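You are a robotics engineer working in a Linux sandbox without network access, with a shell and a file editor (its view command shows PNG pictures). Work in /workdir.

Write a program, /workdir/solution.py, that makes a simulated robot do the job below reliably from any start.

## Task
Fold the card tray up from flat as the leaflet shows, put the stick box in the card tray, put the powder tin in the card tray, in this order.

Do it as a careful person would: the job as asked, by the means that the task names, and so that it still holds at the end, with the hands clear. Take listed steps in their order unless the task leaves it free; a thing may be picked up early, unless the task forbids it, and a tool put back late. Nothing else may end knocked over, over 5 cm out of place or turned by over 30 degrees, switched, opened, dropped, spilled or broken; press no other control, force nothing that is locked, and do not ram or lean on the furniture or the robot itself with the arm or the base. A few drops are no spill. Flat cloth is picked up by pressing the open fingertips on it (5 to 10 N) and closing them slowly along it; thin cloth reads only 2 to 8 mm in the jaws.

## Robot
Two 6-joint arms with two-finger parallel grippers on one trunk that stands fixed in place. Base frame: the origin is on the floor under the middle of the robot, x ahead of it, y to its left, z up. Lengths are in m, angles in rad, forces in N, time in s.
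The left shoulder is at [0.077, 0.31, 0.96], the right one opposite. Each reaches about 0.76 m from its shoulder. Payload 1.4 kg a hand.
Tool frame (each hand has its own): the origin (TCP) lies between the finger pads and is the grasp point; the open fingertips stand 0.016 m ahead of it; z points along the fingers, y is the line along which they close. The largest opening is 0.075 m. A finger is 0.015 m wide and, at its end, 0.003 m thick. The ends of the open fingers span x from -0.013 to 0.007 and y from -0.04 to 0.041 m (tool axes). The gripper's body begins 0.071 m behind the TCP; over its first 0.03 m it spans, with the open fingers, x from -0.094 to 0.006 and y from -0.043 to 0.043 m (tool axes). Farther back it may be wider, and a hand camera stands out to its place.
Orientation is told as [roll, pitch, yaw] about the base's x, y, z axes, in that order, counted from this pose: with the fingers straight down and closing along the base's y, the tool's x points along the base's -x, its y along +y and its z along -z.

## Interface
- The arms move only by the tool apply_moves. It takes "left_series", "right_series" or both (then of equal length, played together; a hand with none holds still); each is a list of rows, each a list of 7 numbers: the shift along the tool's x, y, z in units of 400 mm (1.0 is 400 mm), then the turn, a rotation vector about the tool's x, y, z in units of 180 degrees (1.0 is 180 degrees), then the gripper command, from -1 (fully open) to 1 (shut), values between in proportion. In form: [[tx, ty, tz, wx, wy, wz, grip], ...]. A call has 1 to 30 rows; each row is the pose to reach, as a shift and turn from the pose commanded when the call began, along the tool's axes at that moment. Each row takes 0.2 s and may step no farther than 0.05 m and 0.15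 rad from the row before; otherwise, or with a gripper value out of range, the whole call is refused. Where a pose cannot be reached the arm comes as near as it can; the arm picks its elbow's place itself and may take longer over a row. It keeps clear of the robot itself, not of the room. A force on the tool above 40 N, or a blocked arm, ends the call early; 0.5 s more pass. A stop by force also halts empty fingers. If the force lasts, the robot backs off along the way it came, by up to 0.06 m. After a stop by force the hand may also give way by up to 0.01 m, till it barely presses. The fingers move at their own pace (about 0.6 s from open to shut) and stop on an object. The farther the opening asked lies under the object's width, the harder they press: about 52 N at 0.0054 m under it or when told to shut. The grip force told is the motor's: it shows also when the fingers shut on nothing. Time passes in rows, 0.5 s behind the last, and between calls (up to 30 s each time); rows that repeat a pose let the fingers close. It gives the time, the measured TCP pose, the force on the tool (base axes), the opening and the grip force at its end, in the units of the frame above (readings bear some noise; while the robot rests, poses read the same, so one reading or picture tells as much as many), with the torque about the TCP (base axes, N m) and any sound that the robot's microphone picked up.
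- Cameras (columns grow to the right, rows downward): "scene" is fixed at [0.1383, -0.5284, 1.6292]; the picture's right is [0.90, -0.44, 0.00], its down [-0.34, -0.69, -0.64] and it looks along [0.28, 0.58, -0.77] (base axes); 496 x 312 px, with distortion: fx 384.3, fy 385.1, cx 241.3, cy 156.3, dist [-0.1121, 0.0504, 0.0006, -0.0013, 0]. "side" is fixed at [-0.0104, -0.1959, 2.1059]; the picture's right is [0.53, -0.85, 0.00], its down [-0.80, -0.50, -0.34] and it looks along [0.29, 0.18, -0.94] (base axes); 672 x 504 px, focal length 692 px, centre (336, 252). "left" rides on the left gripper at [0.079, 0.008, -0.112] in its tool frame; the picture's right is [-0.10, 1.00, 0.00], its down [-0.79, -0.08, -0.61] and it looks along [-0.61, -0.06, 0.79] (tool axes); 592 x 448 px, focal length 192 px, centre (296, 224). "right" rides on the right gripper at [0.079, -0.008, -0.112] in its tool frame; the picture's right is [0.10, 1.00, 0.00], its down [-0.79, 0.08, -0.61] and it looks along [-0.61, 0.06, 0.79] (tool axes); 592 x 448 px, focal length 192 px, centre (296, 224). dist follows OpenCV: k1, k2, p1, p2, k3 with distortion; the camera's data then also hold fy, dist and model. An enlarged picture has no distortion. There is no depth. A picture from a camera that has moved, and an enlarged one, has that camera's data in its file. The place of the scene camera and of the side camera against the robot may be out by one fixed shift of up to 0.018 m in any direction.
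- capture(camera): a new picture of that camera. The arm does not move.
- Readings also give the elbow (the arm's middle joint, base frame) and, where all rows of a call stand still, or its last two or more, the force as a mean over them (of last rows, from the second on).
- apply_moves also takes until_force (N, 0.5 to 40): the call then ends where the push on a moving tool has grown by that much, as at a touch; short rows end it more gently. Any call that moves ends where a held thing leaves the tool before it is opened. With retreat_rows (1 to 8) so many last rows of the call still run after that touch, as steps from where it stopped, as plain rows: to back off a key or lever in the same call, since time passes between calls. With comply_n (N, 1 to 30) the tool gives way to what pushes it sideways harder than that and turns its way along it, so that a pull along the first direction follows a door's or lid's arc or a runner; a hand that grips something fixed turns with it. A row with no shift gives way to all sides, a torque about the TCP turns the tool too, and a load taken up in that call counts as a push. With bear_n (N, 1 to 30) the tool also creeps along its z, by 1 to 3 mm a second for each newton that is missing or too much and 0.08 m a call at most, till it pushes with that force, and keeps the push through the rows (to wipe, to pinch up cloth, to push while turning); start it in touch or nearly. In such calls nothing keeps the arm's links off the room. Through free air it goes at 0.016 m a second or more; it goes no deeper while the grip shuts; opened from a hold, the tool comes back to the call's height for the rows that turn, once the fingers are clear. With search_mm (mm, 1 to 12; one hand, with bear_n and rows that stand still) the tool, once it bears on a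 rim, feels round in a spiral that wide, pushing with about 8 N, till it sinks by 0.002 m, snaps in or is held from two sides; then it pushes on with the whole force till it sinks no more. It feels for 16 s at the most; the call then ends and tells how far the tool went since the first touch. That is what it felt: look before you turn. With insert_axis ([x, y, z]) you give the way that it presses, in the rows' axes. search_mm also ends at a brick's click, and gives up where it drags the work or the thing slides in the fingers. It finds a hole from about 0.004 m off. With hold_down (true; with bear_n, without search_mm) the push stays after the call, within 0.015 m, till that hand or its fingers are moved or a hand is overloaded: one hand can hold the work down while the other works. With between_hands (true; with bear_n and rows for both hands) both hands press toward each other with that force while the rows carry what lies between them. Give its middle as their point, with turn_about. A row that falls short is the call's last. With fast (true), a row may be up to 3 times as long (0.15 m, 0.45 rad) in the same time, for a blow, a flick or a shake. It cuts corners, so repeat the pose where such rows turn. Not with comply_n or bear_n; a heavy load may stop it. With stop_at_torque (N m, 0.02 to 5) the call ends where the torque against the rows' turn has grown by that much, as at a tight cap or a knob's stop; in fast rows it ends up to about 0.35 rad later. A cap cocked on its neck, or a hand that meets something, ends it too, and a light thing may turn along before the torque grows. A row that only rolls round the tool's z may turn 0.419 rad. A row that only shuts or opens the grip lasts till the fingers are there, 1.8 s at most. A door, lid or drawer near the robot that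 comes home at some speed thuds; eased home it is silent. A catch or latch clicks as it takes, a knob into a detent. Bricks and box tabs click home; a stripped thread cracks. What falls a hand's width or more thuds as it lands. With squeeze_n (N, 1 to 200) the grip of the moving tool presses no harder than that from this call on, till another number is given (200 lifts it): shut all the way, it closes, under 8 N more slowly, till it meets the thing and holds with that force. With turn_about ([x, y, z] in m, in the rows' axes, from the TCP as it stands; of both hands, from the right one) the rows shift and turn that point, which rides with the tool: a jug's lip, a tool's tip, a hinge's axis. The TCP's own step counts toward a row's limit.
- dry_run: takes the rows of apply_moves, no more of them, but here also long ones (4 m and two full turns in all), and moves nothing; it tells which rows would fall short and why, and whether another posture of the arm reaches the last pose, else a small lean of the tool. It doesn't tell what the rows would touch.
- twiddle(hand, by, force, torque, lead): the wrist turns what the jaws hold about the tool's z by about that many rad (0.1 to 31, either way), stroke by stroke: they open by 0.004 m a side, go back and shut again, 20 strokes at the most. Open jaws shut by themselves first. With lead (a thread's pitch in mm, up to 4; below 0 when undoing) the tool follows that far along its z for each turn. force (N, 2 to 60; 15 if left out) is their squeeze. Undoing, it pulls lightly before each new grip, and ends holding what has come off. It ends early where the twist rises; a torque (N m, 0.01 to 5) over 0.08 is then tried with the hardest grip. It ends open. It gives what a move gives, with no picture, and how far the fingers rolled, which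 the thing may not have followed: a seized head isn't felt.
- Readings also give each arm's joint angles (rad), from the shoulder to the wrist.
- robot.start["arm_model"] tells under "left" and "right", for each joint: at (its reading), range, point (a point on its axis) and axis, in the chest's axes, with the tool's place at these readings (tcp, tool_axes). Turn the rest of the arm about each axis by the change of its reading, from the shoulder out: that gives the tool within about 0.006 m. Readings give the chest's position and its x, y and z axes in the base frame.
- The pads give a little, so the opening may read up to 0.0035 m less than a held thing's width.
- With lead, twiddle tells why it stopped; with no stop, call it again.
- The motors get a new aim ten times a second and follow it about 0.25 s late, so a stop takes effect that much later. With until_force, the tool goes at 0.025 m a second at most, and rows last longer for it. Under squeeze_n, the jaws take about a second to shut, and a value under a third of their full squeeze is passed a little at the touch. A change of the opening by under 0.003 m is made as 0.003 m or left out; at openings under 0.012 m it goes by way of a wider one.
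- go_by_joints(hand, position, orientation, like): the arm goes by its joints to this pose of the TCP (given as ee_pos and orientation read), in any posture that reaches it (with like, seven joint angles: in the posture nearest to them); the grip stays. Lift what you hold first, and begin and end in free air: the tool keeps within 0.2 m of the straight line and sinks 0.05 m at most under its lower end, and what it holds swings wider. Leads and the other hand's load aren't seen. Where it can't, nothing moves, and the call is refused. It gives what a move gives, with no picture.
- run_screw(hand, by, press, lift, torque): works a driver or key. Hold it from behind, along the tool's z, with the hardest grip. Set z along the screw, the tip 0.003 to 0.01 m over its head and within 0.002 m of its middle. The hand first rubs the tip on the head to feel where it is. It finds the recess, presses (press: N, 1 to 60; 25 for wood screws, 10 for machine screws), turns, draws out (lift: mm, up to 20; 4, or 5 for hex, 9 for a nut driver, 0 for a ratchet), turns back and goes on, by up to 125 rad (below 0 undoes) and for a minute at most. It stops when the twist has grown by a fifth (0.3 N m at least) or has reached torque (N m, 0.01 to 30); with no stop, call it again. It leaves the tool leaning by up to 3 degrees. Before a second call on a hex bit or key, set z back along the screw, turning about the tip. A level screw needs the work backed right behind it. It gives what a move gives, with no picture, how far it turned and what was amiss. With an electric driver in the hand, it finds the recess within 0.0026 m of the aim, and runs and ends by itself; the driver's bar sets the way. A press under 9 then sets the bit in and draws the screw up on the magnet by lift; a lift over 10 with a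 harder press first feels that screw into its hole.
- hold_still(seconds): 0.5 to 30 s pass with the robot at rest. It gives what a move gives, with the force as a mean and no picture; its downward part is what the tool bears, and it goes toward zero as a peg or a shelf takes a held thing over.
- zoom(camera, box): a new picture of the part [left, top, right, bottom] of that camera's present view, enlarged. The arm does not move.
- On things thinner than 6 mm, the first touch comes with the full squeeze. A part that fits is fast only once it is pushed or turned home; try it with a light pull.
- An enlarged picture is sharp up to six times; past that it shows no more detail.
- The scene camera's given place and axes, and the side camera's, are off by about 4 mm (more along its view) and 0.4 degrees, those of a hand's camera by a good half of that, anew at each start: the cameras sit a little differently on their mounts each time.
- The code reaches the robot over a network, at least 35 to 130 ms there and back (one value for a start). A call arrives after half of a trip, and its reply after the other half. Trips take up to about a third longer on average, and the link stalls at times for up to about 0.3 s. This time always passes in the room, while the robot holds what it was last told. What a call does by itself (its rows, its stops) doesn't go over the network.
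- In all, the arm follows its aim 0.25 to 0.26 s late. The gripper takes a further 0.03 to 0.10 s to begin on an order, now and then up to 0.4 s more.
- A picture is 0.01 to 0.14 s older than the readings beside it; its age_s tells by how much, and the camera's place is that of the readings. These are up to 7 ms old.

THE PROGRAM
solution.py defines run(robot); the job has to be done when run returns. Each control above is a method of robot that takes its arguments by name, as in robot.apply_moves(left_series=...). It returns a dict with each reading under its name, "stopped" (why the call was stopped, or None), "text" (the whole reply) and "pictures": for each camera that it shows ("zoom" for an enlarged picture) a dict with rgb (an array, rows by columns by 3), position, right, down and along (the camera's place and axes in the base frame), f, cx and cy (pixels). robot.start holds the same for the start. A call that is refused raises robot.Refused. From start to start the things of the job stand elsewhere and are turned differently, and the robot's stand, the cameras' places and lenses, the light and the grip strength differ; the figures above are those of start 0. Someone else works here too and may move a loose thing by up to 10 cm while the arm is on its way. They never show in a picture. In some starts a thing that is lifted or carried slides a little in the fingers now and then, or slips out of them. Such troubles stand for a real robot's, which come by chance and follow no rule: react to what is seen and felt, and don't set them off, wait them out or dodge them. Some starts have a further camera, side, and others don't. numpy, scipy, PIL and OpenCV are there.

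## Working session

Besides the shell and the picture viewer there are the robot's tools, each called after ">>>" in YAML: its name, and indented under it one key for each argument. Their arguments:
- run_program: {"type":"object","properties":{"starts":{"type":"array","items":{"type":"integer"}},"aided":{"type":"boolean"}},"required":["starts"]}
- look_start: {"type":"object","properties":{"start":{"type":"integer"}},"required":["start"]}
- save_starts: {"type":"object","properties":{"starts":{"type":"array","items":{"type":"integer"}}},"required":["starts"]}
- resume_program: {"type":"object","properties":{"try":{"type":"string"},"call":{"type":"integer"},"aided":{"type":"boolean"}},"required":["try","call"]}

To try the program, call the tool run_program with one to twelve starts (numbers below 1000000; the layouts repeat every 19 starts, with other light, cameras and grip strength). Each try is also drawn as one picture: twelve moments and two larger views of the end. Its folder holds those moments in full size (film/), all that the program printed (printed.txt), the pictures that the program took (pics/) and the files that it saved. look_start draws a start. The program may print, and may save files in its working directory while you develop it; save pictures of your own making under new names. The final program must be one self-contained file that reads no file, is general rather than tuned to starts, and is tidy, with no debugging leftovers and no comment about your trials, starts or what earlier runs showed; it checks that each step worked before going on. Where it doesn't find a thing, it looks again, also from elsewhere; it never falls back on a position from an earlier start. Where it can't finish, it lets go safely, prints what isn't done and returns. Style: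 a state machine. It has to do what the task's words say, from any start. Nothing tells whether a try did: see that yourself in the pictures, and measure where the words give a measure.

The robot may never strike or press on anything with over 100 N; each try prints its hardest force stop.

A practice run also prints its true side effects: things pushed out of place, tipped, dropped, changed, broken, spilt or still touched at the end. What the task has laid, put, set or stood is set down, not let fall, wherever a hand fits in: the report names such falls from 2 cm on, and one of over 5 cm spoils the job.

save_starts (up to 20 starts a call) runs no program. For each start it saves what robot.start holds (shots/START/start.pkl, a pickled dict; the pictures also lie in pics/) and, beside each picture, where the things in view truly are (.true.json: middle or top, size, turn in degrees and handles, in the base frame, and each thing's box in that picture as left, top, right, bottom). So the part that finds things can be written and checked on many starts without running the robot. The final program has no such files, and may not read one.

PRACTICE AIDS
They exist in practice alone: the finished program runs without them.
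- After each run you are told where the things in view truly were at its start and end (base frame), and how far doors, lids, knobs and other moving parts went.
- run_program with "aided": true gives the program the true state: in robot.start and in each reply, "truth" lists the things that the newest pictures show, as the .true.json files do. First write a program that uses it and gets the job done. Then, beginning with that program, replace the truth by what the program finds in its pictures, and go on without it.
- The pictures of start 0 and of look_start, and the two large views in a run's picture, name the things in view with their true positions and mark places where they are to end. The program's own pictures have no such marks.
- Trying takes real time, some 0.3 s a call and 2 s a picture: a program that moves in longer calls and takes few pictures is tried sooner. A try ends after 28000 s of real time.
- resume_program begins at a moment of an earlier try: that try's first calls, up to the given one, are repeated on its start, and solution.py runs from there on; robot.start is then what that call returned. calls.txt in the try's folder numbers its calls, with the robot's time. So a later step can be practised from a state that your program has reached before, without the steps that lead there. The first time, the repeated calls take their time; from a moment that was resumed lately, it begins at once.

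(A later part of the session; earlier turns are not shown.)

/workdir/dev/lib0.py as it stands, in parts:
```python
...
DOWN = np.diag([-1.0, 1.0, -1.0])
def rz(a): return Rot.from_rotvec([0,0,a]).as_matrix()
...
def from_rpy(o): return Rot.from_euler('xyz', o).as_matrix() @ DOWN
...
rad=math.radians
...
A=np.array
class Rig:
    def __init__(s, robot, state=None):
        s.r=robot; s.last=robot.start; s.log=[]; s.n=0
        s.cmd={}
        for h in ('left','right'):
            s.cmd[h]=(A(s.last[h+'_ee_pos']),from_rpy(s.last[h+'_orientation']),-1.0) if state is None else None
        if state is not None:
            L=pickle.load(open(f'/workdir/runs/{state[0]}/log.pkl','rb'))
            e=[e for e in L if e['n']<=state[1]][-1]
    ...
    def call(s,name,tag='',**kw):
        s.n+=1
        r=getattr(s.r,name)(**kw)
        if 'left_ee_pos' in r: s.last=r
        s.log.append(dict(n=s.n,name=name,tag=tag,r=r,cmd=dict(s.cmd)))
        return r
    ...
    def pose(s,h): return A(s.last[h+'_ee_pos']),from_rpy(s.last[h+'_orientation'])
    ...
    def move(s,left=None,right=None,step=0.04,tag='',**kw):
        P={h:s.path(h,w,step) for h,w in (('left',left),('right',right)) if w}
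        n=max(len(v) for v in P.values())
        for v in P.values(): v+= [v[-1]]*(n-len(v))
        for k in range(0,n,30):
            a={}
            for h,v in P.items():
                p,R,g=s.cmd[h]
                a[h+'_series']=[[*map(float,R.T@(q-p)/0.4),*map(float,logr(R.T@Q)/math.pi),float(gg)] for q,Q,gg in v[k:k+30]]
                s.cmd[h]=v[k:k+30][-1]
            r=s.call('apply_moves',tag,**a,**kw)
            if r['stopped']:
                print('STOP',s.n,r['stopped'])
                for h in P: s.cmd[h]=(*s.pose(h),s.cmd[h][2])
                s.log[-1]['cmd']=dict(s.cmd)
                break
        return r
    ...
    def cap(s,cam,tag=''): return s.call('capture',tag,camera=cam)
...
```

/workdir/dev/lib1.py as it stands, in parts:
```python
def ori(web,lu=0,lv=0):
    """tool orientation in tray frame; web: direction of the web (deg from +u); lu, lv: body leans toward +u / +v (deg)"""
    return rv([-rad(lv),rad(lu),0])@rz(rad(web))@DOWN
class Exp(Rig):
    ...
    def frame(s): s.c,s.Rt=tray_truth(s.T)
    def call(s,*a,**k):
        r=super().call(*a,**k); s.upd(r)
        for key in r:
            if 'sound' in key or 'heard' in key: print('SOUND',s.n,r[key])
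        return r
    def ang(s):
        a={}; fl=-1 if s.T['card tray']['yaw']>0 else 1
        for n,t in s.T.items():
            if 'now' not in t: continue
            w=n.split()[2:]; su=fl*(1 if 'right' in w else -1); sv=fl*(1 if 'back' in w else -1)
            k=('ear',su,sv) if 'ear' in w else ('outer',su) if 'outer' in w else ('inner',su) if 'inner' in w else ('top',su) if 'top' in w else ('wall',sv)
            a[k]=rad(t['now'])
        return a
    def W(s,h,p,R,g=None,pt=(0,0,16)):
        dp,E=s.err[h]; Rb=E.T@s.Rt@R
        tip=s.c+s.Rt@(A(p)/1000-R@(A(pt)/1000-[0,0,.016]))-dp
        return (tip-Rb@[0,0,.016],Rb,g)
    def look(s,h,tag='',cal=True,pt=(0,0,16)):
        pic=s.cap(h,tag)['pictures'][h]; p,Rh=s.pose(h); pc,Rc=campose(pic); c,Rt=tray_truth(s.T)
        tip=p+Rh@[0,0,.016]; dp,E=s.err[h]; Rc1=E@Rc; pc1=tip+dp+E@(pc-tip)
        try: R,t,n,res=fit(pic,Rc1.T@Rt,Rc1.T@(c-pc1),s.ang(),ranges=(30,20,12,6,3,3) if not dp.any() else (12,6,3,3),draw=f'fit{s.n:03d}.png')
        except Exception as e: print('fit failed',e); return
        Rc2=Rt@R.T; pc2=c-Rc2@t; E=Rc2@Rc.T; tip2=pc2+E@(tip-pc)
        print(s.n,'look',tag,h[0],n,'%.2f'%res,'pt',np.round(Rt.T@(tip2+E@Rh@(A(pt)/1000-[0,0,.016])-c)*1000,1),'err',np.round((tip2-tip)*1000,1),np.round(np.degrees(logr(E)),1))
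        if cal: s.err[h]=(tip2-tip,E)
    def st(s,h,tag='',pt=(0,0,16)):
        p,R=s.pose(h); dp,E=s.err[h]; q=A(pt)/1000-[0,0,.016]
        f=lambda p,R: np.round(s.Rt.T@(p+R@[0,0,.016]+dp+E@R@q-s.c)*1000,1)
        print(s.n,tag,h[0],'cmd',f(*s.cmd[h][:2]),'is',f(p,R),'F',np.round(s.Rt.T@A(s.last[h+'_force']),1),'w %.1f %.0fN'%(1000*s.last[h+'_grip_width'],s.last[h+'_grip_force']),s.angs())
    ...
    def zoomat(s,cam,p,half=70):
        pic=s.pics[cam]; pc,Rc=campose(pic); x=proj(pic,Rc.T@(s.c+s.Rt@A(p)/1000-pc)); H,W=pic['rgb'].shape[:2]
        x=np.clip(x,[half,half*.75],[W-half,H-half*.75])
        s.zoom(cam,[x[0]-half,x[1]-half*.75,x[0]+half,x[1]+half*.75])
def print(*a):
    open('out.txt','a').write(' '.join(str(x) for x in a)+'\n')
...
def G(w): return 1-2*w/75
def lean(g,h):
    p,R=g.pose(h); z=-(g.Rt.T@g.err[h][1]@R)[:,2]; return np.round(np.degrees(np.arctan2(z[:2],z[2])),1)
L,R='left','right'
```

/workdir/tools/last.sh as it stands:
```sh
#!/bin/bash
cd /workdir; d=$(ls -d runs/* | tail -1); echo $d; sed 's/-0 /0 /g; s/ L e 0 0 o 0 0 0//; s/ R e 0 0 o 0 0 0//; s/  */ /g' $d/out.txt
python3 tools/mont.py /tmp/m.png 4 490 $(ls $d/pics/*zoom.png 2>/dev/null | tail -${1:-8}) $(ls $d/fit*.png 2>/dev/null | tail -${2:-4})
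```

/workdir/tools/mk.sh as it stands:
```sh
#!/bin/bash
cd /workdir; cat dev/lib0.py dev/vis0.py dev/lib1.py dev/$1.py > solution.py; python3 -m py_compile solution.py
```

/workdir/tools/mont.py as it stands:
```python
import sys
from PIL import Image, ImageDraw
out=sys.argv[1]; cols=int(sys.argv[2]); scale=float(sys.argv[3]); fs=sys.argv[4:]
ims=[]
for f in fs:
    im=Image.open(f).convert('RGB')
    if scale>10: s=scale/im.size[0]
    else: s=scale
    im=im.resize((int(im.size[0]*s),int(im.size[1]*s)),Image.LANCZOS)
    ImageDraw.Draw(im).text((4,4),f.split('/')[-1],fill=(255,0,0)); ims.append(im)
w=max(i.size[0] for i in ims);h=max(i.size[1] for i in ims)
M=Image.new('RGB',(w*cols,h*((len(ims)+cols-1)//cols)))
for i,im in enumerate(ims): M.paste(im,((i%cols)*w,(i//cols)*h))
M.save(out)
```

```bash
cd /workdir && python3 - <<'E'
import pickle,json
s=pickle.load(open('shots/4/start.pkl','rb'))
m=s['arm_model']
print(m.keys())
for h in ('left','right'):
  for k,v in m[h].items():
    if isinstance(v,list) and isinstance(v[0],dict):
        for j in v: print(j)
    else: print(k,v)
print(s['chest position'],s['chest axes'],s['left_joint angles'],s['left_ee_pos'],s['left_orientation'])
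E
```

```text
dict_keys(['left', 'right'])
at [0.46304, 0.13614, 0.0, 1.67045, 1.32436, 1.58319, 0.46147]
range [[-2.58309, 3.01942], [-1.53589, 2.05949], [0.0, 0.0], [0.03491, 3.05433], [-1.53589, 1.53589], [0.03491, 3.10669], [-2.05949, 2.05949]]
point [[0.06, 0.3, -0.0409], [0.0779, 0.291, 0.0], [0.0779, 0.291, 0.0], [0.11, 0.275, 0.2616], [0.3356, 0.1624, 0.2626], [0.3717, 0.1444, 0.1891], [0.3369, 0.1623, 0.1533]]
axis [[0.0, 0.0, -1.0], [0.4466, 0.8947, 0.0], [0.0, 0.0, 0.0], [0.4466, 0.8947, 0.0], [0.4466, 0.8947, 0.0], [0.8947, -0.4466, 0.0106], [-0.015, -0.0064, 0.9999]]
slides [False, False, False, False, False, False, False]
tcp [0.2949, 0.1632, 0.0217]
tool_axes [[-0.9999, 0.0016, -0.015], [0.0015, 1.0, 0.0064], [0.015, 0.0064, -0.9999]]
at [-0.42516, 0.10577, 0.0, 1.7949, 1.24425, 1.58825, -0.41923]
range [[-2.58309, 3.01942], [-1.53589, 2.05949], [0.0, 0.0], [0.03491, 3.05433], [-1.53589, 1.53589], [0.03491, 3.10669], [-2.05949, 2.05949]]
point [[0.06, -0.3, -0.0409], [0.0782, -0.3082, 0.0], [0.0782, -0.3082, 0.0], [0.1036, -0.3197, 0.2625], [0.3325, -0.4234, 0.2399], [0.3682, -0.4396, 0.1658], [0.3319, -0.4238, 0.1306]]
axis [[0.0, 0.0, 1.0], [0.4125, 0.9109, 0.0], [0.0, 0.0, 0.0], [0.4125, 0.9109, 0.0], [0.4125, 0.9109, 0.0], [-0.9109, 0.4125, 0.0034], [-0.0104, -0.0146, -0.9998]]
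slides [False, False, False, False, False, False, False]
tcp [0.2865, -0.4254, 0.0001]
tool_axes [[-0.9999, 0.0061, 0.0103], [0.0059, 0.9999, -0.0146], [-0.0104, -0.0146, -0.9998]]
[-0.0001, 0.0001, 0.96] [[1.0, -0.0003, 0.0], [0.0003, 1.0, 0.0], [0.0, 0.0, 1.0]] [0.463, 0.136, 0.0, 1.67, 1.325, 1.583, 0.461] [0.2949, 0.1631, 0.982] [0.007, -0.016, -0.002]
```

```bash
cd /workdir
python3 - <<'E'
s=open('dev/lib0.py').read()
s=s.replace("class Rig:","""def ik(h,p,R):
    w=A(p)-R@[.0445,0,.1679]-[.06,.3 if h=='left' else -.3,.96]; psi=math.atan2(w[1],w[0]); Q=rz(-psi)@R
    q5=math.asin(np.clip(Q[1,2],-1,1)); t=math.atan2(Q[0,2],Q[2,2])%(2*math.pi)
    r=math.hypot(*w[:2])-.02-.0706*math.sin(t); z=w[2]-.0706*math.cos(t); d=math.hypot(r,z)
    c=(d*d-.264**2-.2522**2)/(2*.264*.2522); e=math.acos(min(c,1))-max(0,c-1)*3
    q2=math.atan2(r,z)-math.atan2(.2522*math.sin(e),.264+.2522*math.cos(e)); q3=e+.2402
    return A([psi,q2,q3,t-q2-q3,q5,math.atan2(-Q[1,0],Q[1,1])])
LO=A([-2.5,-1.536,.45,-1.536,-1.536,-2.059]); HI=A([2.5,2.059,3.054,1.536,1.536,2.059])
def margin(h,p,R):
    q=ik(h,p,R); return np.minimum(q-LO,HI-q).min()
class Rig:""")
s=s.replace("""        n=max(len(v) for v in P.values())
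""","""        for h,v in P.items():
            b=min(v,key=lambda w:margin(h,*w[:2]))
            if margin(h,*b[:2])<0: print('UNREACH',s.n+1,h,np.degrees(ik(h,*b[:2])).round())
        n=max(len(v) for v in P.values())
""")
s=s.replace("""            if r['stopped']:""","""            for key in r:
                if 'reach' in key or 'clear' in key or 'short' in key: print('NOTE',s.n,key,r[key])
            if r['stopped']:""")
open('dev/lib0.py','w').write(s)
exec(s)
L=pickle.load(open('runs/015_start4/log.pkl','rb'))
for e in L:
    if e['n'] in (70,71):
      for h in ('left','right'):
        r=e['r']; print(ik(h,r[h+'_ee_pos'],from_rpy(r[h+'_orientation'])),r[h+'_joint angles'])
E
cat > dev/e4.py <<'E'
STATE=('015_start4',83); START=4
def exp(g):
    g.cmd[L]=(*g.pose(L),-1)
    g.cap('side'); g.frame()
    OL=ori(75,-25,-10); OR=ori(75,25,0)
    g.move(left=[g.W(L,(-20,-125,90),ori(0),-1),g.W(L,(-60,-125,90),OL,1)],right=[g.W(R,(100,30,130),OR,1),g.W(R,(50,30,30),OR,1)]); g.look(R);g.look(L)
    g.move(right=[g.W(R,(30,30,15),OR,1)])
    g.move(right=[g.W(R,(30,30,-22),OR,1)],step=.002); g.st(R)
    g.move(left=[g.W(L,(-20,-125,90),OL,1),g.W(L,(-20,-125,35),OL,1)])
    def arc(a,r=45): return g.W(L,(-20,-66-r*math.cos(rad(a)),r*math.sin(rad(a))),OL,1,(-13,0,16))
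    g.move(left=[arc(a) for a in (50,60,70,80,90)],step=.01); g.st(L)
    for a in (110,130,150,170,190):
        g.move(left=[arc(a-10),arc(a)],step=.01); g.st(L)
    g.zoomat('scene',(0,-60,15),90)
    g.move(left=[arc(a) for a in (170,150,130,110,90,70,50)],step=.01); g.st(L)
    g.zoomat('scene',(0,-60,15),90)
    g.call('hold_still',seconds=20); g.st(L,'later')
E
tools/mk.sh e4
```

```text
[-0.7021  0.8819  1.3777  0.8656  0.0276 -0.5952] [0.702, 0.878, 0.0, 1.379, 0.869, 1.599, -0.597]
[-0.8119  0.2653  1.4456  1.4169 -0.0159  0.809 ] [-0.813, 0.265, 0.0, 1.438, 1.424, 1.588, -0.808]
[-0.56    1.3225  0.5882  1.5373 -0.3139 -0.788 ] [0.56, 1.325, 0.0, 0.578, 1.546, 1.257, -0.789]
[-0.8119  0.2653  1.4456  1.4169 -0.0159  0.809 ] [-0.813, 0.265, 0.0, 1.438, 1.424, 1.588, -0.808]
```

>>> resume_program:
  try: "015_start4"
  call: 82
  aided: true

```text
start 4: the program ran to its end; ended at 245 s after 17 calls; force stops 0; side effects: none; picture: runs/016_start4/film.png
truly, at the start (base frame, m): card tray middle [0.451, 0.072, 0.751], turned -66.0 degrees; stick box middle [0.415, 0.39, 0.761], turned 8.0 degrees; card tray inside top [0.454, 0.074, 0.753], turned -66.0 degrees; powder tin middle [0.582, -0.193, 0.772], turned 118.0 degrees; card tray left front ear middle [0.309, 0.157, 0.751], turned to 0.0 degrees (shut 90.0, open 0.0); card tray left outer wall middle [0.394, 0.198, 0.751], turned to 0.0 degrees (shut 90.0, open 0.0); card tray left wall top middle [0.381, 0.227, 0.751], turned to 0.0 degrees (shut 90.0, open 0.0); card tray left inner wall middle [0.368, 0.256, 0.751], turned to 0.0 degrees (shut 90.0, open 0.0); card tray front wall middle [0.363, 0.033, 0.751], turned to 0.0 degrees (shut 90.0, open 0.0); card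 tray left back ear middle [0.482, 0.234, 0.751], turned to 0.0 degrees (shut 90.0, open 0.0); card tray back wall middle [0.538, 0.111, 0.751], turned to 0.0 degrees (shut 90.0, open 0.0); card tray right front ear middle [0.42, -0.089, 0.751], turned to 0.0 degrees (shut 90.0, open 0.0); card tray right outer wall middle [0.507, -0.053, 0.751], turned to 0.0 degrees (shut 90.0, open 0.0); card tray right wall top middle [0.52, -0.083, 0.751], turned to 0.0 degrees (shut 90.0, open 0.0); card tray right back ear middle [0.592, -0.012, 0.751], turned to 0.0 degrees (shut 90.0, open 0.0); card tray right inner wall middle [0.533, -0.112, 0.751], turned to 0.0 degrees (shut 90.0, open 0.0)
truly, at the end (base frame, m): card tray middle [0.557, 0.065, 0.751], turned -79.0 degrees; stick box middle [0.415, 0.39, 0.761], turned 8.0 degrees; card tray inside top [0.561, 0.066, 0.753], turned -79.0 degrees; powder tin middle [0.582, -0.193, 0.772], turned 118.0 degrees; card tray right front ear middle [0.492, -0.085, 0.761], turned to 0.0 degrees (shut 90.0, open 0.0); card tray front wall middle [0.464, 0.047, 0.761], turned to 20.0 degrees (shut 90.0, open 0.0); card tray left front ear middle [0.44, 0.18, 0.761], turned to 0.0 degrees (shut 90.0, open 0.0); card tray right wall top middle [0.589, -0.101, 0.751], turned to -0.0 degrees (shut 90.0, open 0.0); card tray right outer wall middle [0.583, -0.07, 0.751], turned to 0.0 degrees (shut 90.0, open 0.0); card tray right inner wall middle [0.595, -0.133, 0.751], turned to 0.0 degrees (shut 90.0, open 0.0); card tray left outer wall middle [0.53, 0.2, 0.751], turned to 0.0 degrees (shut 90.0, open 0.0); card tray right back ear middle [0.675, -0.049, 0.751], turned to -0.0 degrees (shut 90.0, open 0.0); card tray left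 wall top middle [0.524, 0.232, 0.751], turned to -0.0 degrees (shut 90.0, open 0.0); card tray left inner wall middle [0.518, 0.263, 0.751], turned to 0.0 degrees (shut 90.0, open 0.0); card tray back wall middle [0.65, 0.084, 0.751], turned to 0.0 degrees (shut 90.0, open 0.0); card tray left back ear middle [0.623, 0.216, 0.751], turned to 0.1 degrees (shut 90.0, open 0.0)
truly, parts that move: card tray left front ear turns from 90 (shut) to 0 (open) degrees: 0 at the start, 0 to 0 on the way, 0 at the end; card tray left outer wall turns from 90 (shut) to 0 (open) degrees: 0 at the start, 0 to 0 on the way, 0 at the end; card tray left wall top turns from 90 (shut) to 0 (open) degrees: 0 at the start, 0 to 0 on the way, -0 at the end; card tray left inner wall turns from 90 (shut) to 0 (open) degrees: 0 at the start, 0 to 0 on the way, 0 at the end; card tray front wall turns from 90 (shut) to 0 (open) degrees: 0 at the start, 0 to 111.1 on the way, 20 at the end; card tray left back ear turns from 90 (shut) to 0 (open) degrees: 0 at the start, 0 to 0.2 on the way, 0.1 at the end; card tray back wall turns from 90 (shut) to 0 (open) degrees: 0 at the start, 0 to 0.3 on the way, 0 at the end; card tray right front ear turns from 90 (shut) to 0 (open) degrees: 0 at the start, 0 to 0 on the way, 0 at the end
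```

```bash
cd /workdir && tools/last.sh
```

```text
runs/016_start4
UNREACH 85 right [ 20. 115. -70. 132. 25. -21.]
NOTE 85 right hand out of reach, approached as far as the arm can row 14 (row 14: joint 4 at its end (1 is at the shoulder); short by 0.036 m and 0.035 rad)
86 look r 204 0.27 pt [189.2 -42.8 154.7] err [ 4. -4.5 2. ] [ 3.2 -1.1 3.6]
87 look l 159 0.26 pt [ -55.5 -130.9 89.6] err [-1.2 -1.2 1.2] [ 0.8 -1.7 -1.4]
UNREACH 88 right [ 28. 118. -52. 109. 22. -33.]
UNREACH 89 right [ 28. 118. -52. 108. 22. -33.]
89 r cmd [ 30. 30. -22.] is [162. -49.3 92.3] F [ 0.2 3.2 -0.5] w 0.0 44N | W 58 0 | [0 0 0] 0.0 t0
91 l cmd [-22.6 -78.2 41.5] is [-16.6 -86.5 48.9] F [-2.5 -4.7 0.8] w 0.0 1N | W 58 0 | [ 2 19 0] -1.1 t0
92 l cmd [-22.6 -62.9 38.8] is [-12. -71.9 49.6] F [-2. -4.4 1.6] w 0.0 1N | W 56 0 | [ 5 33 0] -0.6 t0
93 l cmd [-22.6 -49.3 30.9] is [ -9.4 -56.7 43.6] F [-2.9 -7.6 1.9] w 0.0 1N | W 46 0 | [ 8 55 0] -0.6 t0
94 l cmd [-22.6 -39.3 19. ] is [ -9.2 -51.8 31.6] F [-2.6 -7.1 3.1] w 0.0 1N | W 31 0 | [16 68 0] -4.1 t0
95 l cmd [-22.6 -33.9 4.3] is [ -8.9 -55. 17.2] F [-2.7 -6.5 2. ] w 0.0 1N | W 15 0 | [17 71 0] -3.8 t0
96 l cmd [-22.6 -33.9 -11.3] is [ -9. -54.8 3.3] F [-0.6 -4.8 4.1] w 0.0 1N | W 0 0 | [17 71 0] -3.8 t0
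98 l cmd [ -22.6 -107.2 30.9] is [ -21.5 -113.5 31.7] F [ 2.4 4.2 -1.9] w 0.0 1N | W 20 0 | [17 71 0] -3.8 t0
100 later l cmd [ -22.6 -107.2 30.9] is [ -21.5 -113.6 31.7] F [ 1.2 2.7 -2. ] w 0.0 1N | W 20 0 | [17 71 0] -3.8 t0
```

View /tmp/m.png

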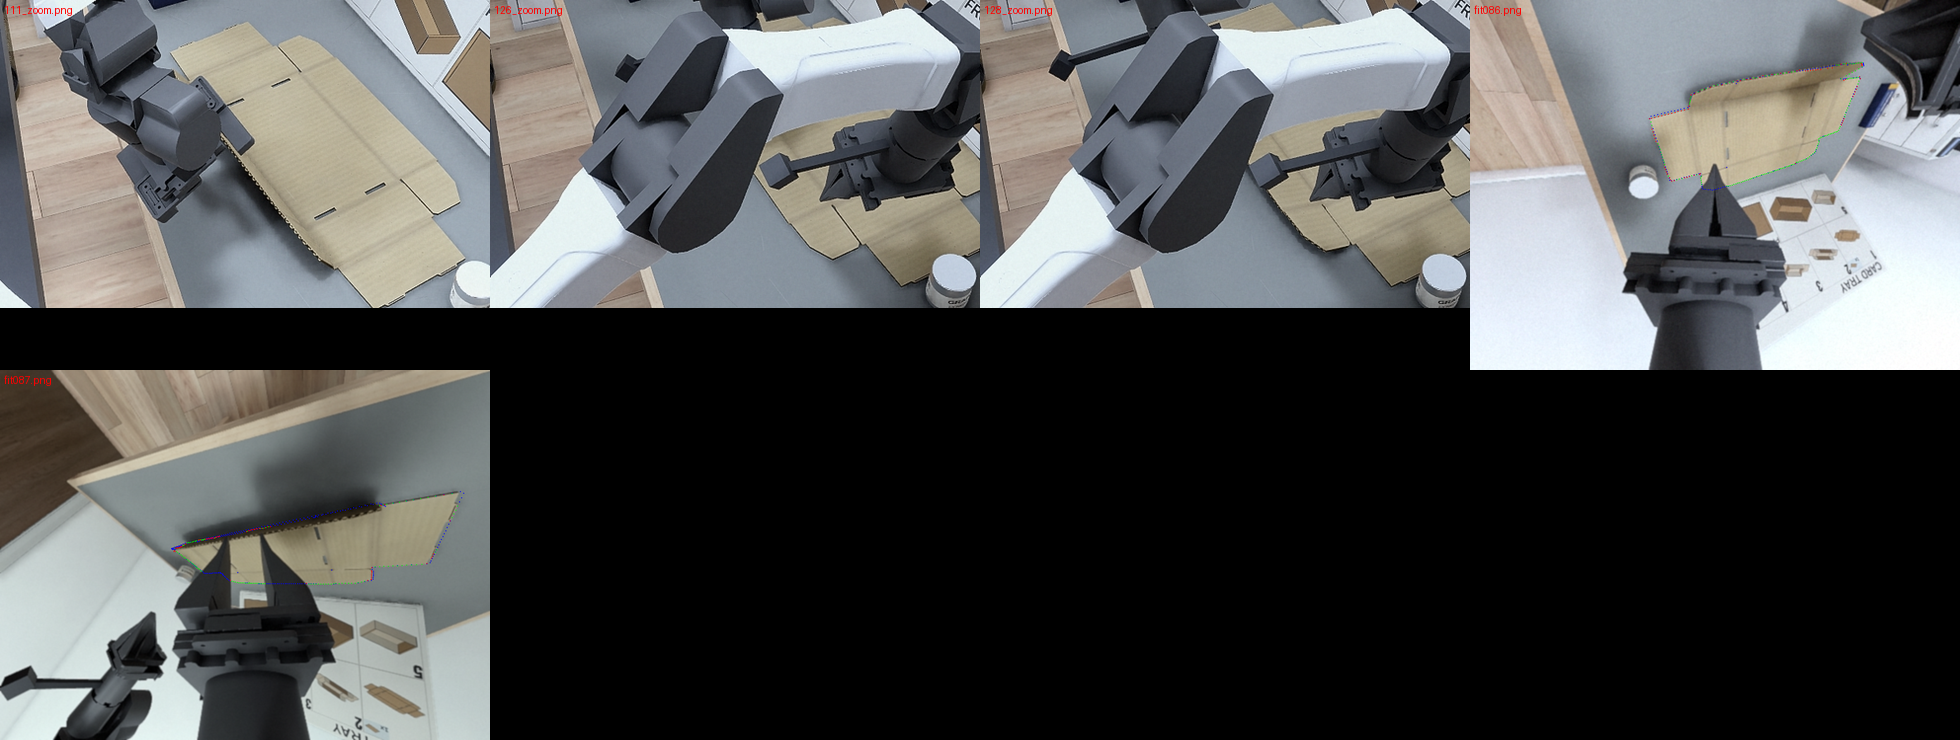

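```bash
cd /workdir && cat > dev/e4.py <<'E'
STATE=('015_start4',70); START=4
def exp(g):
    g.cap('side'); g.frame(); u=-20
    g.move(left=[g.W(L,(u,-66-90,14),ori(-8,0,0),1)],step=.02); g.cap('side'); g.frame(); g.st(L)
    first=1
    for top,hold in ((0,25),(20,25),(40,25)):
        g.frame()
        if not first:
            g.move(left=[g.W(L,(u,-76,75),ori(0,0,-20),-1),g.W(L,(u,-72,14),ori(0,0,-20),-1)],step=.02)
            g.move(left=[(None,None,1)],squeeze_n=25)
        first=0
        r=g.move(left=[g.W(L,(u,-66,-4),ori(0,0,top),1,(0,0,28))]); g.st(L,(lean(g,L),np.round(g.Rt[:,0]@r['left_moment'],2)))
        if hold: g.call('hold_still',seconds=hold); g.st(L,'held')
        g.move(left=[g.W(L,(u,-66,4+k),ori(0,0,top*(1-k/8)),G(8*k+8),(0,0,28)) for k in range(1,9)])
        g.move(left=[g.W(L,(u,-76,85),ori(0,0,0),-1)],step=.01); g.st(L,'free')
    g.cap('side'); g.frame()
    OL=ori(75,-25,-10); OR=ori(95,25,-10)
    g.move(left=[g.W(L,(-20,-110,90),ori(0),-1),g.W(L,(-60,-110,90),OL,1)],right=[g.W(R,(100,30,130),OR,1),g.W(R,(50,30,30),OR,1)]); g.look(R);g.look(L)
    g.move(right=[g.W(R,(30,30,15),OR,1)])
    g.move(right=[g.W(R,(30,30,-22),OR,1)],step=.002); g.st(R)
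    g.move(left=[g.W(L,(-20,-115,90),OL,1),g.W(L,(-20,-115,35),OL,1)])
    def arc(a,r=45): return g.W(L,(-20,-66-r*math.cos(rad(a)),r*math.sin(rad(a))),OL,1,(-13,0,16))
    g.move(left=[arc(a) for a in (50,60,70,80,90)],step=.01); g.st(L)
    for a in (110,130,150,170,190):
        g.move(left=[arc(a-10),arc(a)],step=.01); g.st(L)
    g.zoomat('side',(0,-60,15),120)
    g.move(left=[arc(a) for a in (170,150,130,110,90,70,50)],step=.01); g.st(L)
    g.zoomat('side',(0,-60,15),120)
    g.call('hold_still',seconds=20); g.st(L,'later')
E
tools/mk.sh e4
```

```text
(no output)
```

>>> resume_program:
  try: "015_start4"
  call: 69
  aided: true

```text
start 4: the program ran to its end; ended at 314 s after 36 calls; force stops 0; side effects: card tray is still touched; picture: runs/017_start4/film.png
truly, at the start (base frame, m): card tray middle [0.451, 0.072, 0.751], turned -66.0 degrees; stick box middle [0.415, 0.39, 0.761], turned 8.0 degrees; card tray inside top [0.454, 0.074, 0.753], turned -66.0 degrees; powder tin middle [0.582, -0.193, 0.772], turned 118.0 degrees; card tray left front ear middle [0.309, 0.157, 0.751], turned to 0.0 degrees (shut 90.0, open 0.0); card tray left outer wall middle [0.394, 0.198, 0.751], turned to 0.0 degrees (shut 90.0, open 0.0); card tray left wall top middle [0.381, 0.227, 0.751], turned to 0.0 degrees (shut 90.0, open 0.0); card tray left inner wall middle [0.368, 0.256, 0.751], turned to 0.0 degrees (shut 90.0, open 0.0); card tray front wall middle [0.363, 0.033, 0.751], turned to 0.0 degrees (shut 90.0, open 0.0); card tray left back ear middle [0.482, 0.234, 0.751], turned to 0.0 degrees (shut 90.0, open 0.0); card tray back wall middle [0.538, 0.111, 0.751], turned to 0.0 degrees (shut 90.0, open 0.0); card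 tray right front ear middle [0.42, -0.089, 0.751], turned to 0.0 degrees (shut 90.0, open 0.0); card tray right outer wall middle [0.507, -0.053, 0.751], turned to 0.0 degrees (shut 90.0, open 0.0); card tray right wall top middle [0.52, -0.083, 0.751], turned to 0.0 degrees (shut 90.0, open 0.0); card tray right back ear middle [0.592, -0.012, 0.751], turned to 0.0 degrees (shut 90.0, open 0.0); card tray right inner wall middle [0.533, -0.112, 0.751], turned to 0.0 degrees (shut 90.0, open 0.0)
truly, at the end (base frame, m): card tray middle [0.473, 0.047, 0.751], turned -92.0 degrees; stick box middle [0.415, 0.39, 0.761], turned 8.0 degrees; card tray inside top [0.477, 0.047, 0.753], turned -92.0 degrees; powder tin middle [0.582, -0.193, 0.772], turned 118.0 degrees; card tray front wall middle [0.396, 0.049, 0.778], turned to 68.5 degrees (shut 90.0, open 0.0); card tray back wall middle [0.569, 0.045, 0.751], turned to 0.1 degrees (shut 90.0, open 0.0); card tray right outer wall middle [0.47, -0.09, 0.751], turned to 0.0 degrees (shut 90.0, open 0.0); card tray right back ear middle [0.564, -0.09, 0.751], turned to 0.0 degrees (shut 90.0, open 0.0); card tray right front ear middle [0.393, -0.085, 0.777], turned to -0.0 degrees (shut 90.0, open 0.0); card tray right wall top middle [0.469, -0.122, 0.751], turned to -0.0 degrees (shut 90.0, open 0.0); card tray left front ear middle [0.4, 0.184, 0.777], turned to -0.0 degrees (shut 90.0, open 0.0); card tray left outer wall middle [0.477, 0.185, 0.751], turned to 0.0 degrees (shut 90.0, open 0.0); card tray right inner wall middle [0.468, -0.154, 0.751], turned to 0.0 degrees (shut 90.0, open 0.0); card tray left back ear middle [0.571, 0.179, 0.751], turned to 0.0 degrees (shut 90.0, open 0.0); card tray left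 wall top middle [0.478, 0.217, 0.751], turned to -0.0 degrees (shut 90.0, open 0.0); card tray left inner wall middle [0.479, 0.249, 0.751], turned to 0.0 degrees (shut 90.0, open 0.0)
truly, parts that move: card tray left front ear turns from 90 (shut) to 0 (open) degrees: 0 at the start, 0 to 0 on the way, -0 at the end; card tray left outer wall turns from 90 (shut) to 0 (open) degrees: 0 at the start, 0 to 0 on the way, 0 at the end; card tray left wall top turns from 90 (shut) to 0 (open) degrees: 0 at the start, 0 to 0 on the way, -0 at the end; card tray left inner wall turns from 90 (shut) to 0 (open) degrees: 0 at the start, 0 to 0 on the way, 0 at the end; card tray front wall turns from 90 (shut) to 0 (open) degrees: 0 at the start, 0 to 116.3 on the way, 68.5 at the end; card tray left back ear turns from 90 (shut) to 0 (open) degrees: 0 at the start, 0 to 0.1 on the way, 0 at the end; card tray back wall turns from 90 (shut) to 0 (open) degrees: 0 at the start, 0 to 0.3 on the way, 0.1 at the end; card tray right front ear turns from 90 (shut) to 0 (open) degrees: 0 at the start, 0 to 0 on the way, -0 at the end
```

```bash
cd /workdir && tools/last.sh 2 2
```

```text
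runs/017_start4
73 l cmd [-16.5 -81.9 14. ] is [-18.9 -67.4 15.3] F [ 6.2 7. -0.9] w 2.9 11N | W 85 0 | [0 0 0] 0.0 t0
74 (array([-0.2, -2.1]), np.float64(0.32)) l cmd [-20. -66. 8.] is [-19.8 -65.2 14.2] F [-3.9 -5.3 2.5] w 2.9 11N | W 86 0 | [0 0 0] 0.0 t0
75 held l cmd [-20. -66. 8.] is [-19.9 -65.3 14.3] F [-3.1 -4. 3.2] w 2.9 10N | W 86 0 | [0 0 0] 0.0 t0
77 free l cmd [-20. -76. 85.] is [-24.1 -76. 76.3] F [-0.4 -0.1 -3. ] w 74.5 0N | W 49 0 | [-2 17 0] 0.0 t0
80 (array([ 0.4, 17.6]), np.float64(0.32)) l cmd [-20. -61.9 7.3] is [-19.2 -57.1 24.5] F [-7.2 -6.9 4.9] w 2.6 24N | W 106 0 | [1 5 0] 0.0 t0
81 held l cmd [-20. -61.9 7.3] is [-19.1 -56.9 24.5] F [-3.8 -4.1 4.3] w 2.6 24N | W 106 0 | [0 4 0] 0.0 t0
83 free l cmd [-20. -76. 85.] is [-23.8 -76.5 75.4] F [-0.4 -0.1 -2.7] w 74.8 0N | W 62 0 | [-1 21 0] 0.0 t0
UNREACH 86 left [-33. 105. -15. 123. -25. -56.]
NOTE 86 left hand out of reach, approached as far as the arm can row 8 (row 8: joint 4 at its end (1 is at the shoulder); short by 0.003 m and 0.07 rad)
86 (array([-0.1, 28.1]), np.float64(0.29)) l cmd [-20. -58.3 5.2] is [-19.2 -59.8 22.8] F [-7. -8.9 4.9] w 2.6 24N | W 116 0 | [ 0 -1 0] 0.0 t0
87 held l cmd [-20. -58.3 5.2] is [-19.2 -59.7 22.9] F [-3.2 -5. 4.2] w 2.6 24N | W 116 0 | [ 0 -1 0] 0.0 t0
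UNREACH 88 left [-34. 93. 6. 110. -23. -53.]
89 free l cmd [-20. -76. 85.] is [-22.6 -95.7 71. ] F [ 0.3 0.6 -2.6] w 75.1 0N | W 68 0 | [-2 10 0] -0.3 t0
92 look r 149 0.31 pt [60.1 30. 40.9] err [-0.5 -8.3 1.4] [ 2.1 -1.3 3.9]
93 look l 183 0.24 pt [ -62.4 -134.7 77.5] err [-2.7 1.3 3.5] [ 0.8 -1.3 -1.4]
95 r cmd [ 30. 30. -22.] is [28.2 31.5 4.8] F [ 3.8 -5.8 7.8] w 0.0 44N | W 68 0 | [0 0 0] -0.0 t0
97 l cmd [-22.6 -78.2 41.5] is [-26.1 -94. 38.7] F [-1.4 -4.6 0.4] w 0.0 12N | W 75 0 | [-2 3 0] -0.8 t0
98 l cmd [-22.6 -62.9 38.8] is [-26. -78.6 41.2] F [-3.4 -4.7 1.8] w 0.0 12N | W 90 0 | [-2 3 0] -0.8 t0
99 l cmd [-22.6 -49.3 30.9] is [-24.8 -61.6 38.1] F [-4.1 -6.6 3.1] w 0.0 11N | W 107 0 | [-2 3 0] -0.8 t0
100 l cmd [-22.6 -39.3 19. ] is [-21.9 -56.4 27.2] F [-2.6 -6.1 3.1] w 0.0 11N | W 112 0 | [-3 8 0] -2.4 t0
101 l cmd [-22.6 -33.9 4.3] is [-21.2 -52.2 14.2] F [-2.2 -5.9 4.1] w 0.0 12N | W 115 0 | [-4 17 0] -3.7 t0
102 l cmd [-22.6 -33.9 -11.3] is [-19.7 -51.1 4.8] F [-3.5 -9.3 11.3] w 0.0 12N | W 116 0 | [-4 22 0] -4.5 t0
104 l cmd [ -22.6 -107.2 30.9] is [ -25.3 -113.8 24.4] F [0.5 2.3 0.9] w 0.0 12N | W 68 0 | [-6 30 0] -8.0 t0
106 later l cmd [ -22.6 -107.2 30.9] is [ -25.3 -113.8 24.5] F [ 1.4 2.3 -0.2] w 0.0 12N | W 68 0 | [-6 30 0] -8.0 t0
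```

```bash
cd /workdir
cat > dev/e5.py <<'E'
STATE=None; START=16
def tip(g,h,pt):
    p,R=g.pose(h); dp,E=g.err[h]; q=A(pt)/1000-[0,0,.016]
    return g.Rt.T@(p+R@[0,0,.016]+dp+E@R@q-g.c)*1000
def exp(g):
    u=-10
    g.move(left=[g.W(L,(-130,0,150),ori(0),-1)],right=[((.25,-.45,.98),DOWN,-1)])
    g.move(left=[g.W(L,(u,-88,45),ori(0),-1)],step=.02); g.look(L)
    for sv,sq,steps in ((-1,12,(4,4,4,4,4,4,4,4)),(1,12,(4,4,4,4,4,4)),(-1,12,(35,)),(1,20,(35,)),(-1,6,(35,)),(1,8,(35,))):
        g.cap('side'); g.frame(); print('---',sv,sq)
        if g.ang()[('wall',sv)]>.1: continue
        w=64; po=(0,sv*w/2,16); pi=(0,-sv*w/2,16)
        g.move(left=[g.W(L,(u,sv*135,60),ori(0,0,sv*7),G(w),po),g.W(L,(u,sv*135,10),ori(0,0,sv*7),G(w),po)],squeeze_n=200); g.look(L,pt=po)
        g.move(left=[g.W(L,(u,sv*135,-12),ori(0,0,sv*7),G(w),po)],step=.002); g.st(L,'down',po)
        g.move(left=[g.W(L,(u,sv*100,-12),ori(0,0,sv*7),G(w),po)],step=.004); g.st(L,('push',lean(g,L)),po)
        v=tip(g,L,po)[1]
        g.move(left=[g.W(L,(u,v-sv*4,-24),ori(0,0,sv*2),G(w),po)],step=.004); g.st(L,('both',lean(g,L)),po)
        g.move(left=[(None,None,G(50))],squeeze_n=sq); g.st(L,lean(g,L),po)
        for a in steps:
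            if g.last['left_grip_width']<.056: break
            r=g.move(left=[g.W(L,(u,v-sv*w,-21),ori(0,0,-sv*a),G(50),pi)]); g.st(L,(lean(g,L),g.T['card tray %s wall'%('back' if sv>0 else 'front')]['now']),pi)
        g.move(left=[(None,None,-1)]*3+[g.W(L,(u,v-sv*w,50),ori(0),-1,pi)]); g.st(L)
E
tools/mk.sh e5
```

```text
(no output)
```

>>> run_program:
  starts: [16]
  aided: true

```text
start 16: the program ran to its end; ended at 105 s after 60 calls; force stops 0; side effects: none; picture: runs/018_start16/film.png
truly, at the start (base frame, m): card tray middle [0.376, 0.059, 0.743], turned -70.0 degrees; stick box middle [0.294, 0.352, 0.753], turned 146.0 degrees; card tray inside top [0.379, 0.06, 0.745], turned -70.0 degrees; powder tin middle [0.504, -0.207, 0.764], turned -92.0 degrees; card tray left outer wall middle [0.329, 0.189, 0.743], turned to 0.0 degrees (shut 90.0, open 0.0); card tray left wall top middle [0.319, 0.219, 0.743], turned to 0.0 degrees (shut 90.0, open 0.0); card tray left inner wall middle [0.308, 0.249, 0.743], turned to 0.0 degrees (shut 90.0, open 0.0); card tray left back ear middle [0.419, 0.217, 0.743], turned to 0.0 degrees (shut 90.0, open 0.0); card tray left front ear middle [0.242, 0.154, 0.743], turned to 0.0 degrees (shut 90.0, open 0.0); card tray back wall middle [0.466, 0.091, 0.743], turned to 0.0 degrees (shut 90.0, open 0.0); card tray front wall middle [0.285, 0.027, 0.743], turned to 0.0 degrees (shut 90.0, open 0.0); leaflet middle [0.62, 0.127, 0.874], turned -80.0 degrees; card tray right outer wall middle [0.422, -0.071, 0.743], turned to 0.0 degrees (shut 90.0, open 0.0); card tray right back ear middle [0.51, -0.036, 0.743], turned to 0.0 degrees (shut 90.0, open 0.0); card tray right front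 ear middle [0.332, -0.1, 0.743], turned to 0.0 degrees (shut 90.0, open 0.0); card tray right wall top middle [0.433, -0.101, 0.743], turned to 0.0 degrees (shut 90.0, open 0.0)
truly, at the end (base frame, m): card tray middle [0.369, 0.056, 0.743], turned -69.0 degrees; stick box middle [0.294, 0.352, 0.753], turned 146.0 degrees; card tray inside top [0.372, 0.058, 0.745], turned -69.0 degrees; powder tin middle [0.504, -0.207, 0.764], turned -92.0 degrees; card tray back wall middle [0.458, 0.091, 0.743], turned to 0.4 degrees (shut 90.0, open 0.0); card tray left back ear middle [0.408, 0.216, 0.743], turned to 0.0 degrees (shut 90.0, open 0.0); card tray right back ear middle [0.505, -0.036, 0.744], turned to 0.1 degrees (shut 90.0, open 0.0); leaflet middle [0.62, 0.127, 0.874], turned -80.0 degrees; card tray left outer wall middle [0.319, 0.184, 0.743], turned to 0.0 degrees (shut 90.0, open 0.0); card tray right outer wall middle [0.418, -0.072, 0.743], turned to 0.0 degrees (shut 90.0, open 0.0); card tray left wall top middle [0.308, 0.215, 0.743], turned to -0.0 degrees (shut 90.0, open 0.0); card tray front wall middle [0.279, 0.022, 0.743], turned to 0.0 degrees (shut 90.0, open 0.0); card tray right wall top middle [0.43, -0.102, 0.743], turned to 0.0 degrees (shut 90.0, open 0.0); card tray left inner wall middle [0.296, 0.244, 0.743], turned to -0.0 degrees (shut 90.0, open 0.0); card tray left front ear middle [0.232, 0.148, 0.743], turned to 0.1 degrees (shut 90.0, open 0.0); card tray right inner wall middle [0.441, -0.132, 0.743], turned to 0.0 degrees (shut 90.0, open 0.0)
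truly, parts that move: card tray left outer wall turns from 90 (shut) to 0 (open) degrees: 0 at the start, 0 to 0.1 on the way, 0 at the end; card tray left wall top turns from 90 (shut) to 0 (open) degrees: 0 at the start, 0 to 0 on the way, -0 at the end; card tray left inner wall turns from 90 (shut) to 0 (open) degrees: 0 at the start, 0 to 0 on the way, -0 at the end; card tray left back ear turns from 90 (shut) to 0 (open) degrees: 0 at the start, 0 to 0 on the way, 0 at the end; card tray left front ear turns from 90 (shut) to 0 (open) degrees: 0 at the start, 0 to 0.1 on the way, 0.1 at the end; card tray back wall turns from 90 (shut) to 0 (open) degrees: 0 at the start, 0 to 0.4 on the way, 0.4 at the end; card tray front wall turns from 90 (shut) to 0 (open) degrees: 0 at the start, 0 to 4.7 on the way, 0 at the end; card tray right outer wall turns from 90 (shut) to 0 (open) degrees: 0 at the start, 0 to 0.1 on the way, 0 at the end
```

```bash
cd /workdir && tools/last.sh 2 2 | sed 's/array//g'
```

```text
runs/018_start16
3 look l 116 0.11 pt [-13. -89.4 47.3] err [-1.3 -3.2 -0.1] [-0.9 -0.9 0.1]
--- -1 12
6 look l 98 0.08 pt [ -6. -136.8 17. ] err [-2.6 -3.6 0.6] [-1.1 -0.4 0. ]
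7 down l cmd [ -10. -135. -12.] is [ -6.9 -137.6 2.5] F [0.8 0.1 6.4] w 64.0 0N | W 0 0 | [0 0 0] 0.0 t0
8 ('push', ([-0.5, -2.2])) l cmd [ -10. -100. -12.] is [ -8.1 -126.3 2.1] F [-2.1 -6.1 6.7] w 64.2 2N | W 0 0 | [-1 1 0] -0.2 t0
9 ('both', ([-0.2, -1.8])) l cmd [ -10. -122.3 -24. ] is [ -8.2 -127.2 1.7] F [-3.4 -4.4 12.9] w 64.0 0N | W 0 0 | [-1 1 0] -0.2 t0
10 [-0.2 -2. ] l cmd [ -10. -122.3 -24. ] is [ -8.1 -126.7 1.7] F [-2.9 -4.2 14.7] w 58.2 8N | W 0 0 | [-1 1 0] 0.0 t0
11 (([-0.1, 2.7]), 4.7) l cmd [-10. -62.3 -21. ] is [ -7.9 -63.8 3.7] F [-3.3 -4.2 11.1] w 58.0 8N | W 5 0 | [-1 1 0] 0.0 t0
12 (([-0.1, 2.7]), 4.7) l cmd [-10. -62.3 -21. ] is [ -7.9 -63.7 3.7] F [-2.9 -3.4 13.2] w 58.0 8N | W 5 0 | [-1 1 0] 0.0 t0
13 (([-0.1, 2.7]), 4.7) l cmd [-10. -62.3 -21. ] is [ -7.9 -63.7 3.7] F [-3.4 -3.6 14. ] w 58.0 8N | W 5 0 | [-1 1 0] 0.0 t0
14 (([-0.1, 2.7]), 4.6) l cmd [-10. -62.3 -21. ] is [ -7.9 -63.7 3.7] F [-3.5 -3.5 12.7] w 58.0 8N | W 5 0 | [-1 1 0] 0.0 t0
15 (([-0.1, 2.7]), 4.6) l cmd [-10. -62.3 -21. ] is [ -7.9 -63.7 3.7] F [-3.3 -4.7 13. ] w 58.0 8N | W 5 0 | [-1 1 0] 0.0 t0
16 (([-0.1, 2.7]), 4.6) l cmd [-10. -62.3 -21. ] is [ -7.9 -63.7 3.7] F [-3.7 -3.8 13.3] w 58.0 8N | W 5 0 | [-1 1 0] 0.0 t0
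17 (([-0.1, 2.7]), 4.6) l cmd [-10. -62.3 -21. ] is [ -7.9 -63.6 3.7] F [-2.1 -3.9 12.2] w 58.0 8N | W 5 0 | [-1 1 0] 0.0 t0
18 (([-0.1, 2.7]), 4.6) l cmd [-10. -62.3 -21. ] is [ -7.9 -63.6 3.7] F [-3.9 -4.6 13.2] w 58.0 8N | W 5 0 | [-1 1 0] 0.0 t0
19 l cmd [-10. -94.3 50. ] is [-12.9 -94.4 43.8] F [ 2.7 1.6 -2.8] w 74.6 0N | W 1 0 | [0 3 0] -0.2 t0
--- 1 12
22 look l 111 0.12 pt [-10.3 139.6 21.5] err [-1.8 -1. 1.6] [-0.6 -1.7 -0.2]
23 down l cmd [-10. 135. -12.] is [-10.7 138. 2.9] F [0.7 1.9 2.1] w 63.4 0N | W 1 0 | [0 0 0] 0.0 t0
24 ('push', ([-0.8, 2.5])) l cmd [-10. 100. -12.] is [ -8.9 126.2 2.7] F [ 6.4 10.5 4.4] w 63.7 1N | W 1 0 | [ 0 -5 0] 0.5 t0
25 ('both', ([-0.4, 1.6])) l cmd [-10. 122.2 -24. ] is [ -8.4 126.3 2.5] F [0.9 2.2 7.7] w 63.7 0N | W 1 0 | [ 0 -8 0] 0.2 t0
26 [-0.3 2.1] l cmd [-10. 122.2 -24. ] is [ -8.8 122.8 2. ] F [-3.1 -2.1 8.7] w 51.7 1N | W 1 0 | [ 0 -5 0] 0.5 t0
27 l cmd [-10. 94.2 50. ] is [-13.1 90.6 38.8] F [-0.2 0.8 -2.3] w 74.6 0N | W 1 0 | [ 0 -6 0] 0.5 t0
--- -1 12
30 look l 97 0.10 pt [ -4.1 -137.1 16.7] err [-2.3 -3.5 2. ] [-1.2 0. -0.1]
31 down l cmd [ -10. -135. -12.] is [ -7. -135.6 4.3] F [-0.9 -0.4 8.6] w 63.7 0N | W 1 0 | [0 0 0] 0.0 t0
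32 ('push', ([-0.5, -1.7])) l cmd [ -10. -100. -12.] is [ -7.9 -129.3 3.6] F [-2.4 -8. 8.8] w 64.2 2N | W 1 0 | [0 0 0] 0.0 t0
33 ('both', ([-0.1, -1.4])) l cmd [ -10. -125.3 -24. ] is [ -7.8 -130.2 3.4] F [-3.2 -2.8 14. ] w 63.4 0N | W 1 0 | [0 0 0] -0.2 t0
34 [-0.1 -1.7] l cmd [ -10. -125.3 -24. ] is [ -7.5 -130.1 3.2] F [-1.7 -2.8 15.3] w 54.6 15N | W 1 0 | [ 0 -1 0] 0.1 t0
35 l cmd [-10. -97.3 50. ] is [-13.5 -99.1 42.8] F [-0.6 -0.2 -3.2] w 74.9 0N | W 1 0 | [0 1 0] 0.0 t0
--- 1 20
38 look l 109 0.15 pt [-10.5 139. 20.1] err [-1.5 -1.2 0.9] [-0.7 -1.5 -0. ]
39 down l cmd [-10. 135. -12.] is [-10. 136.7 1.7] F [-1.2 -2.7 4.1] w 63.7 0N | W 1 0 | [0 0 0] 0.0 t0
40 ('push', ([-0.6, 2.7])) l cmd [-10. 100. -12.] is [ -8.2 124.5 1.7] F [4.4 6.9 3.9] w 64.0 1N | W 1 0 | [ 0 -5 0] 0.3 t0
41 ('both', ([-0.5, 1.5])) l cmd [-10. 120.5 -24. ] is [ -8.6 126.5 2. ] F [5.1 6.4 8.2] w 63.7 0N | W 1 0 | [ 0 -5 0] 0.3 t0
42 [-0.5 1.6] l cmd [-10. 120.5 -24. ] is [ -8.5 123.8 2. ] F [2.4 3.5 9.7] w 50.7 4N | W 1 0 | [ 1 -4 0] 0.1 t0
43 l cmd [-10. 92.5 50. ] is [-12.9 89.8 40.3] F [ 3.5 2. -2. ] w 74.9 0N | W 1 0 | [ 0 -6 0] 0.2 t0
--- -1 6
46 look l 99 0.07 pt [ -4.8 -139. 16.7] err [-3.1 -4.4 1. ] [-1.1 -0.3 -0.2]
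47 down l cmd [ -10. -135. -12.] is [ -5.5 -136.8 2.9] F [ 1.4 -0.2 8.4] w 64.0 0N | W 1 0 | [0 0 0] 0.0 t0
48 ('push', ([-0.8, -2.1])) l cmd [ -10. -100. -12.] is [ -7. -127. 2.5] F [-2.2 -7.3 8.5] w 64.2 3N | W 1 0 | [0 1 0] 0.1 t0
49 ('both', ([-0.6, -1.8])) l cmd [ -10. -123. -24.] is [ -7. -127.1 2.2] F [-3.1 -3. 14.6] w 64.0 0N | W 1 0 | [0 2 0] -0.2 t0
50 [-0.3 -1.9] l cmd [ -10. -123. -24.] is [ -6.5 -126.4 2.1] F [-0.7 -2.6 12.1] w 56.4 4N | W 1 0 | [0 3 0] -0.0 t0
51 (([-1.4, 35.5]), 0.0) l cmd [-10. -63. -21.] is [ -5.4 -65.7 3.9] F [-3.7 -2.9 7.2] w 48.6 0N | W 0 0 | [0 4 0] -0.0 t0
52 l cmd [-10. -95. 50.] is [-11.6 -96.3 46.3] F [ 4.6 2.1 -1.5] w 74.9 0N | W 0 0 | [0 9 0] 0.2 t0
--- 1 8
55 look l 111 0.09 pt [ -8.3 140.6 21.1] err [-1.4 -2.5 0.6] [-0.7 -1.4 -0.1]
56 down l cmd [-10. 135. -12.] is [ -9.3 137.6 1.7] F [-2.4 -2.1 3.2] w 63.7 0N | W 0 0 | [0 0 0] 0.0 t0
57 ('push', ([-0.7, 2.7])) l cmd [-10. 100. -12.] is [ -7.9 123.5 1.9] F [7.5 9. 3. ] w 64.0 0N | W 0 0 | [ 0 -8 0] 0.4 t0
58 ('both', ([-0.6, 1.4])) l cmd [-10. 119.5 -24. ] is [ -8.2 125.3 1.9] F [5.1 7.1 7.7] w 63.7 0N | W 0 0 | [ 0 -8 0] 0.7 t0
59 [-0.4 1.6] l cmd [-10. 119.5 -24. ] is [ -8.5 122. 1.8] F [2.8 1.4 7.2] w 50.2 5N | W 0 0 | [ 0 -6 0] 0.7 t0
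60 l cmd [-10. 91.5 50. ] is [-13.2 88.7 39.5] F [ 6.6 5.7 -2.1] w 74.9 0N | W 0 0 | [ 0 -8 0] 0.7 t0
```

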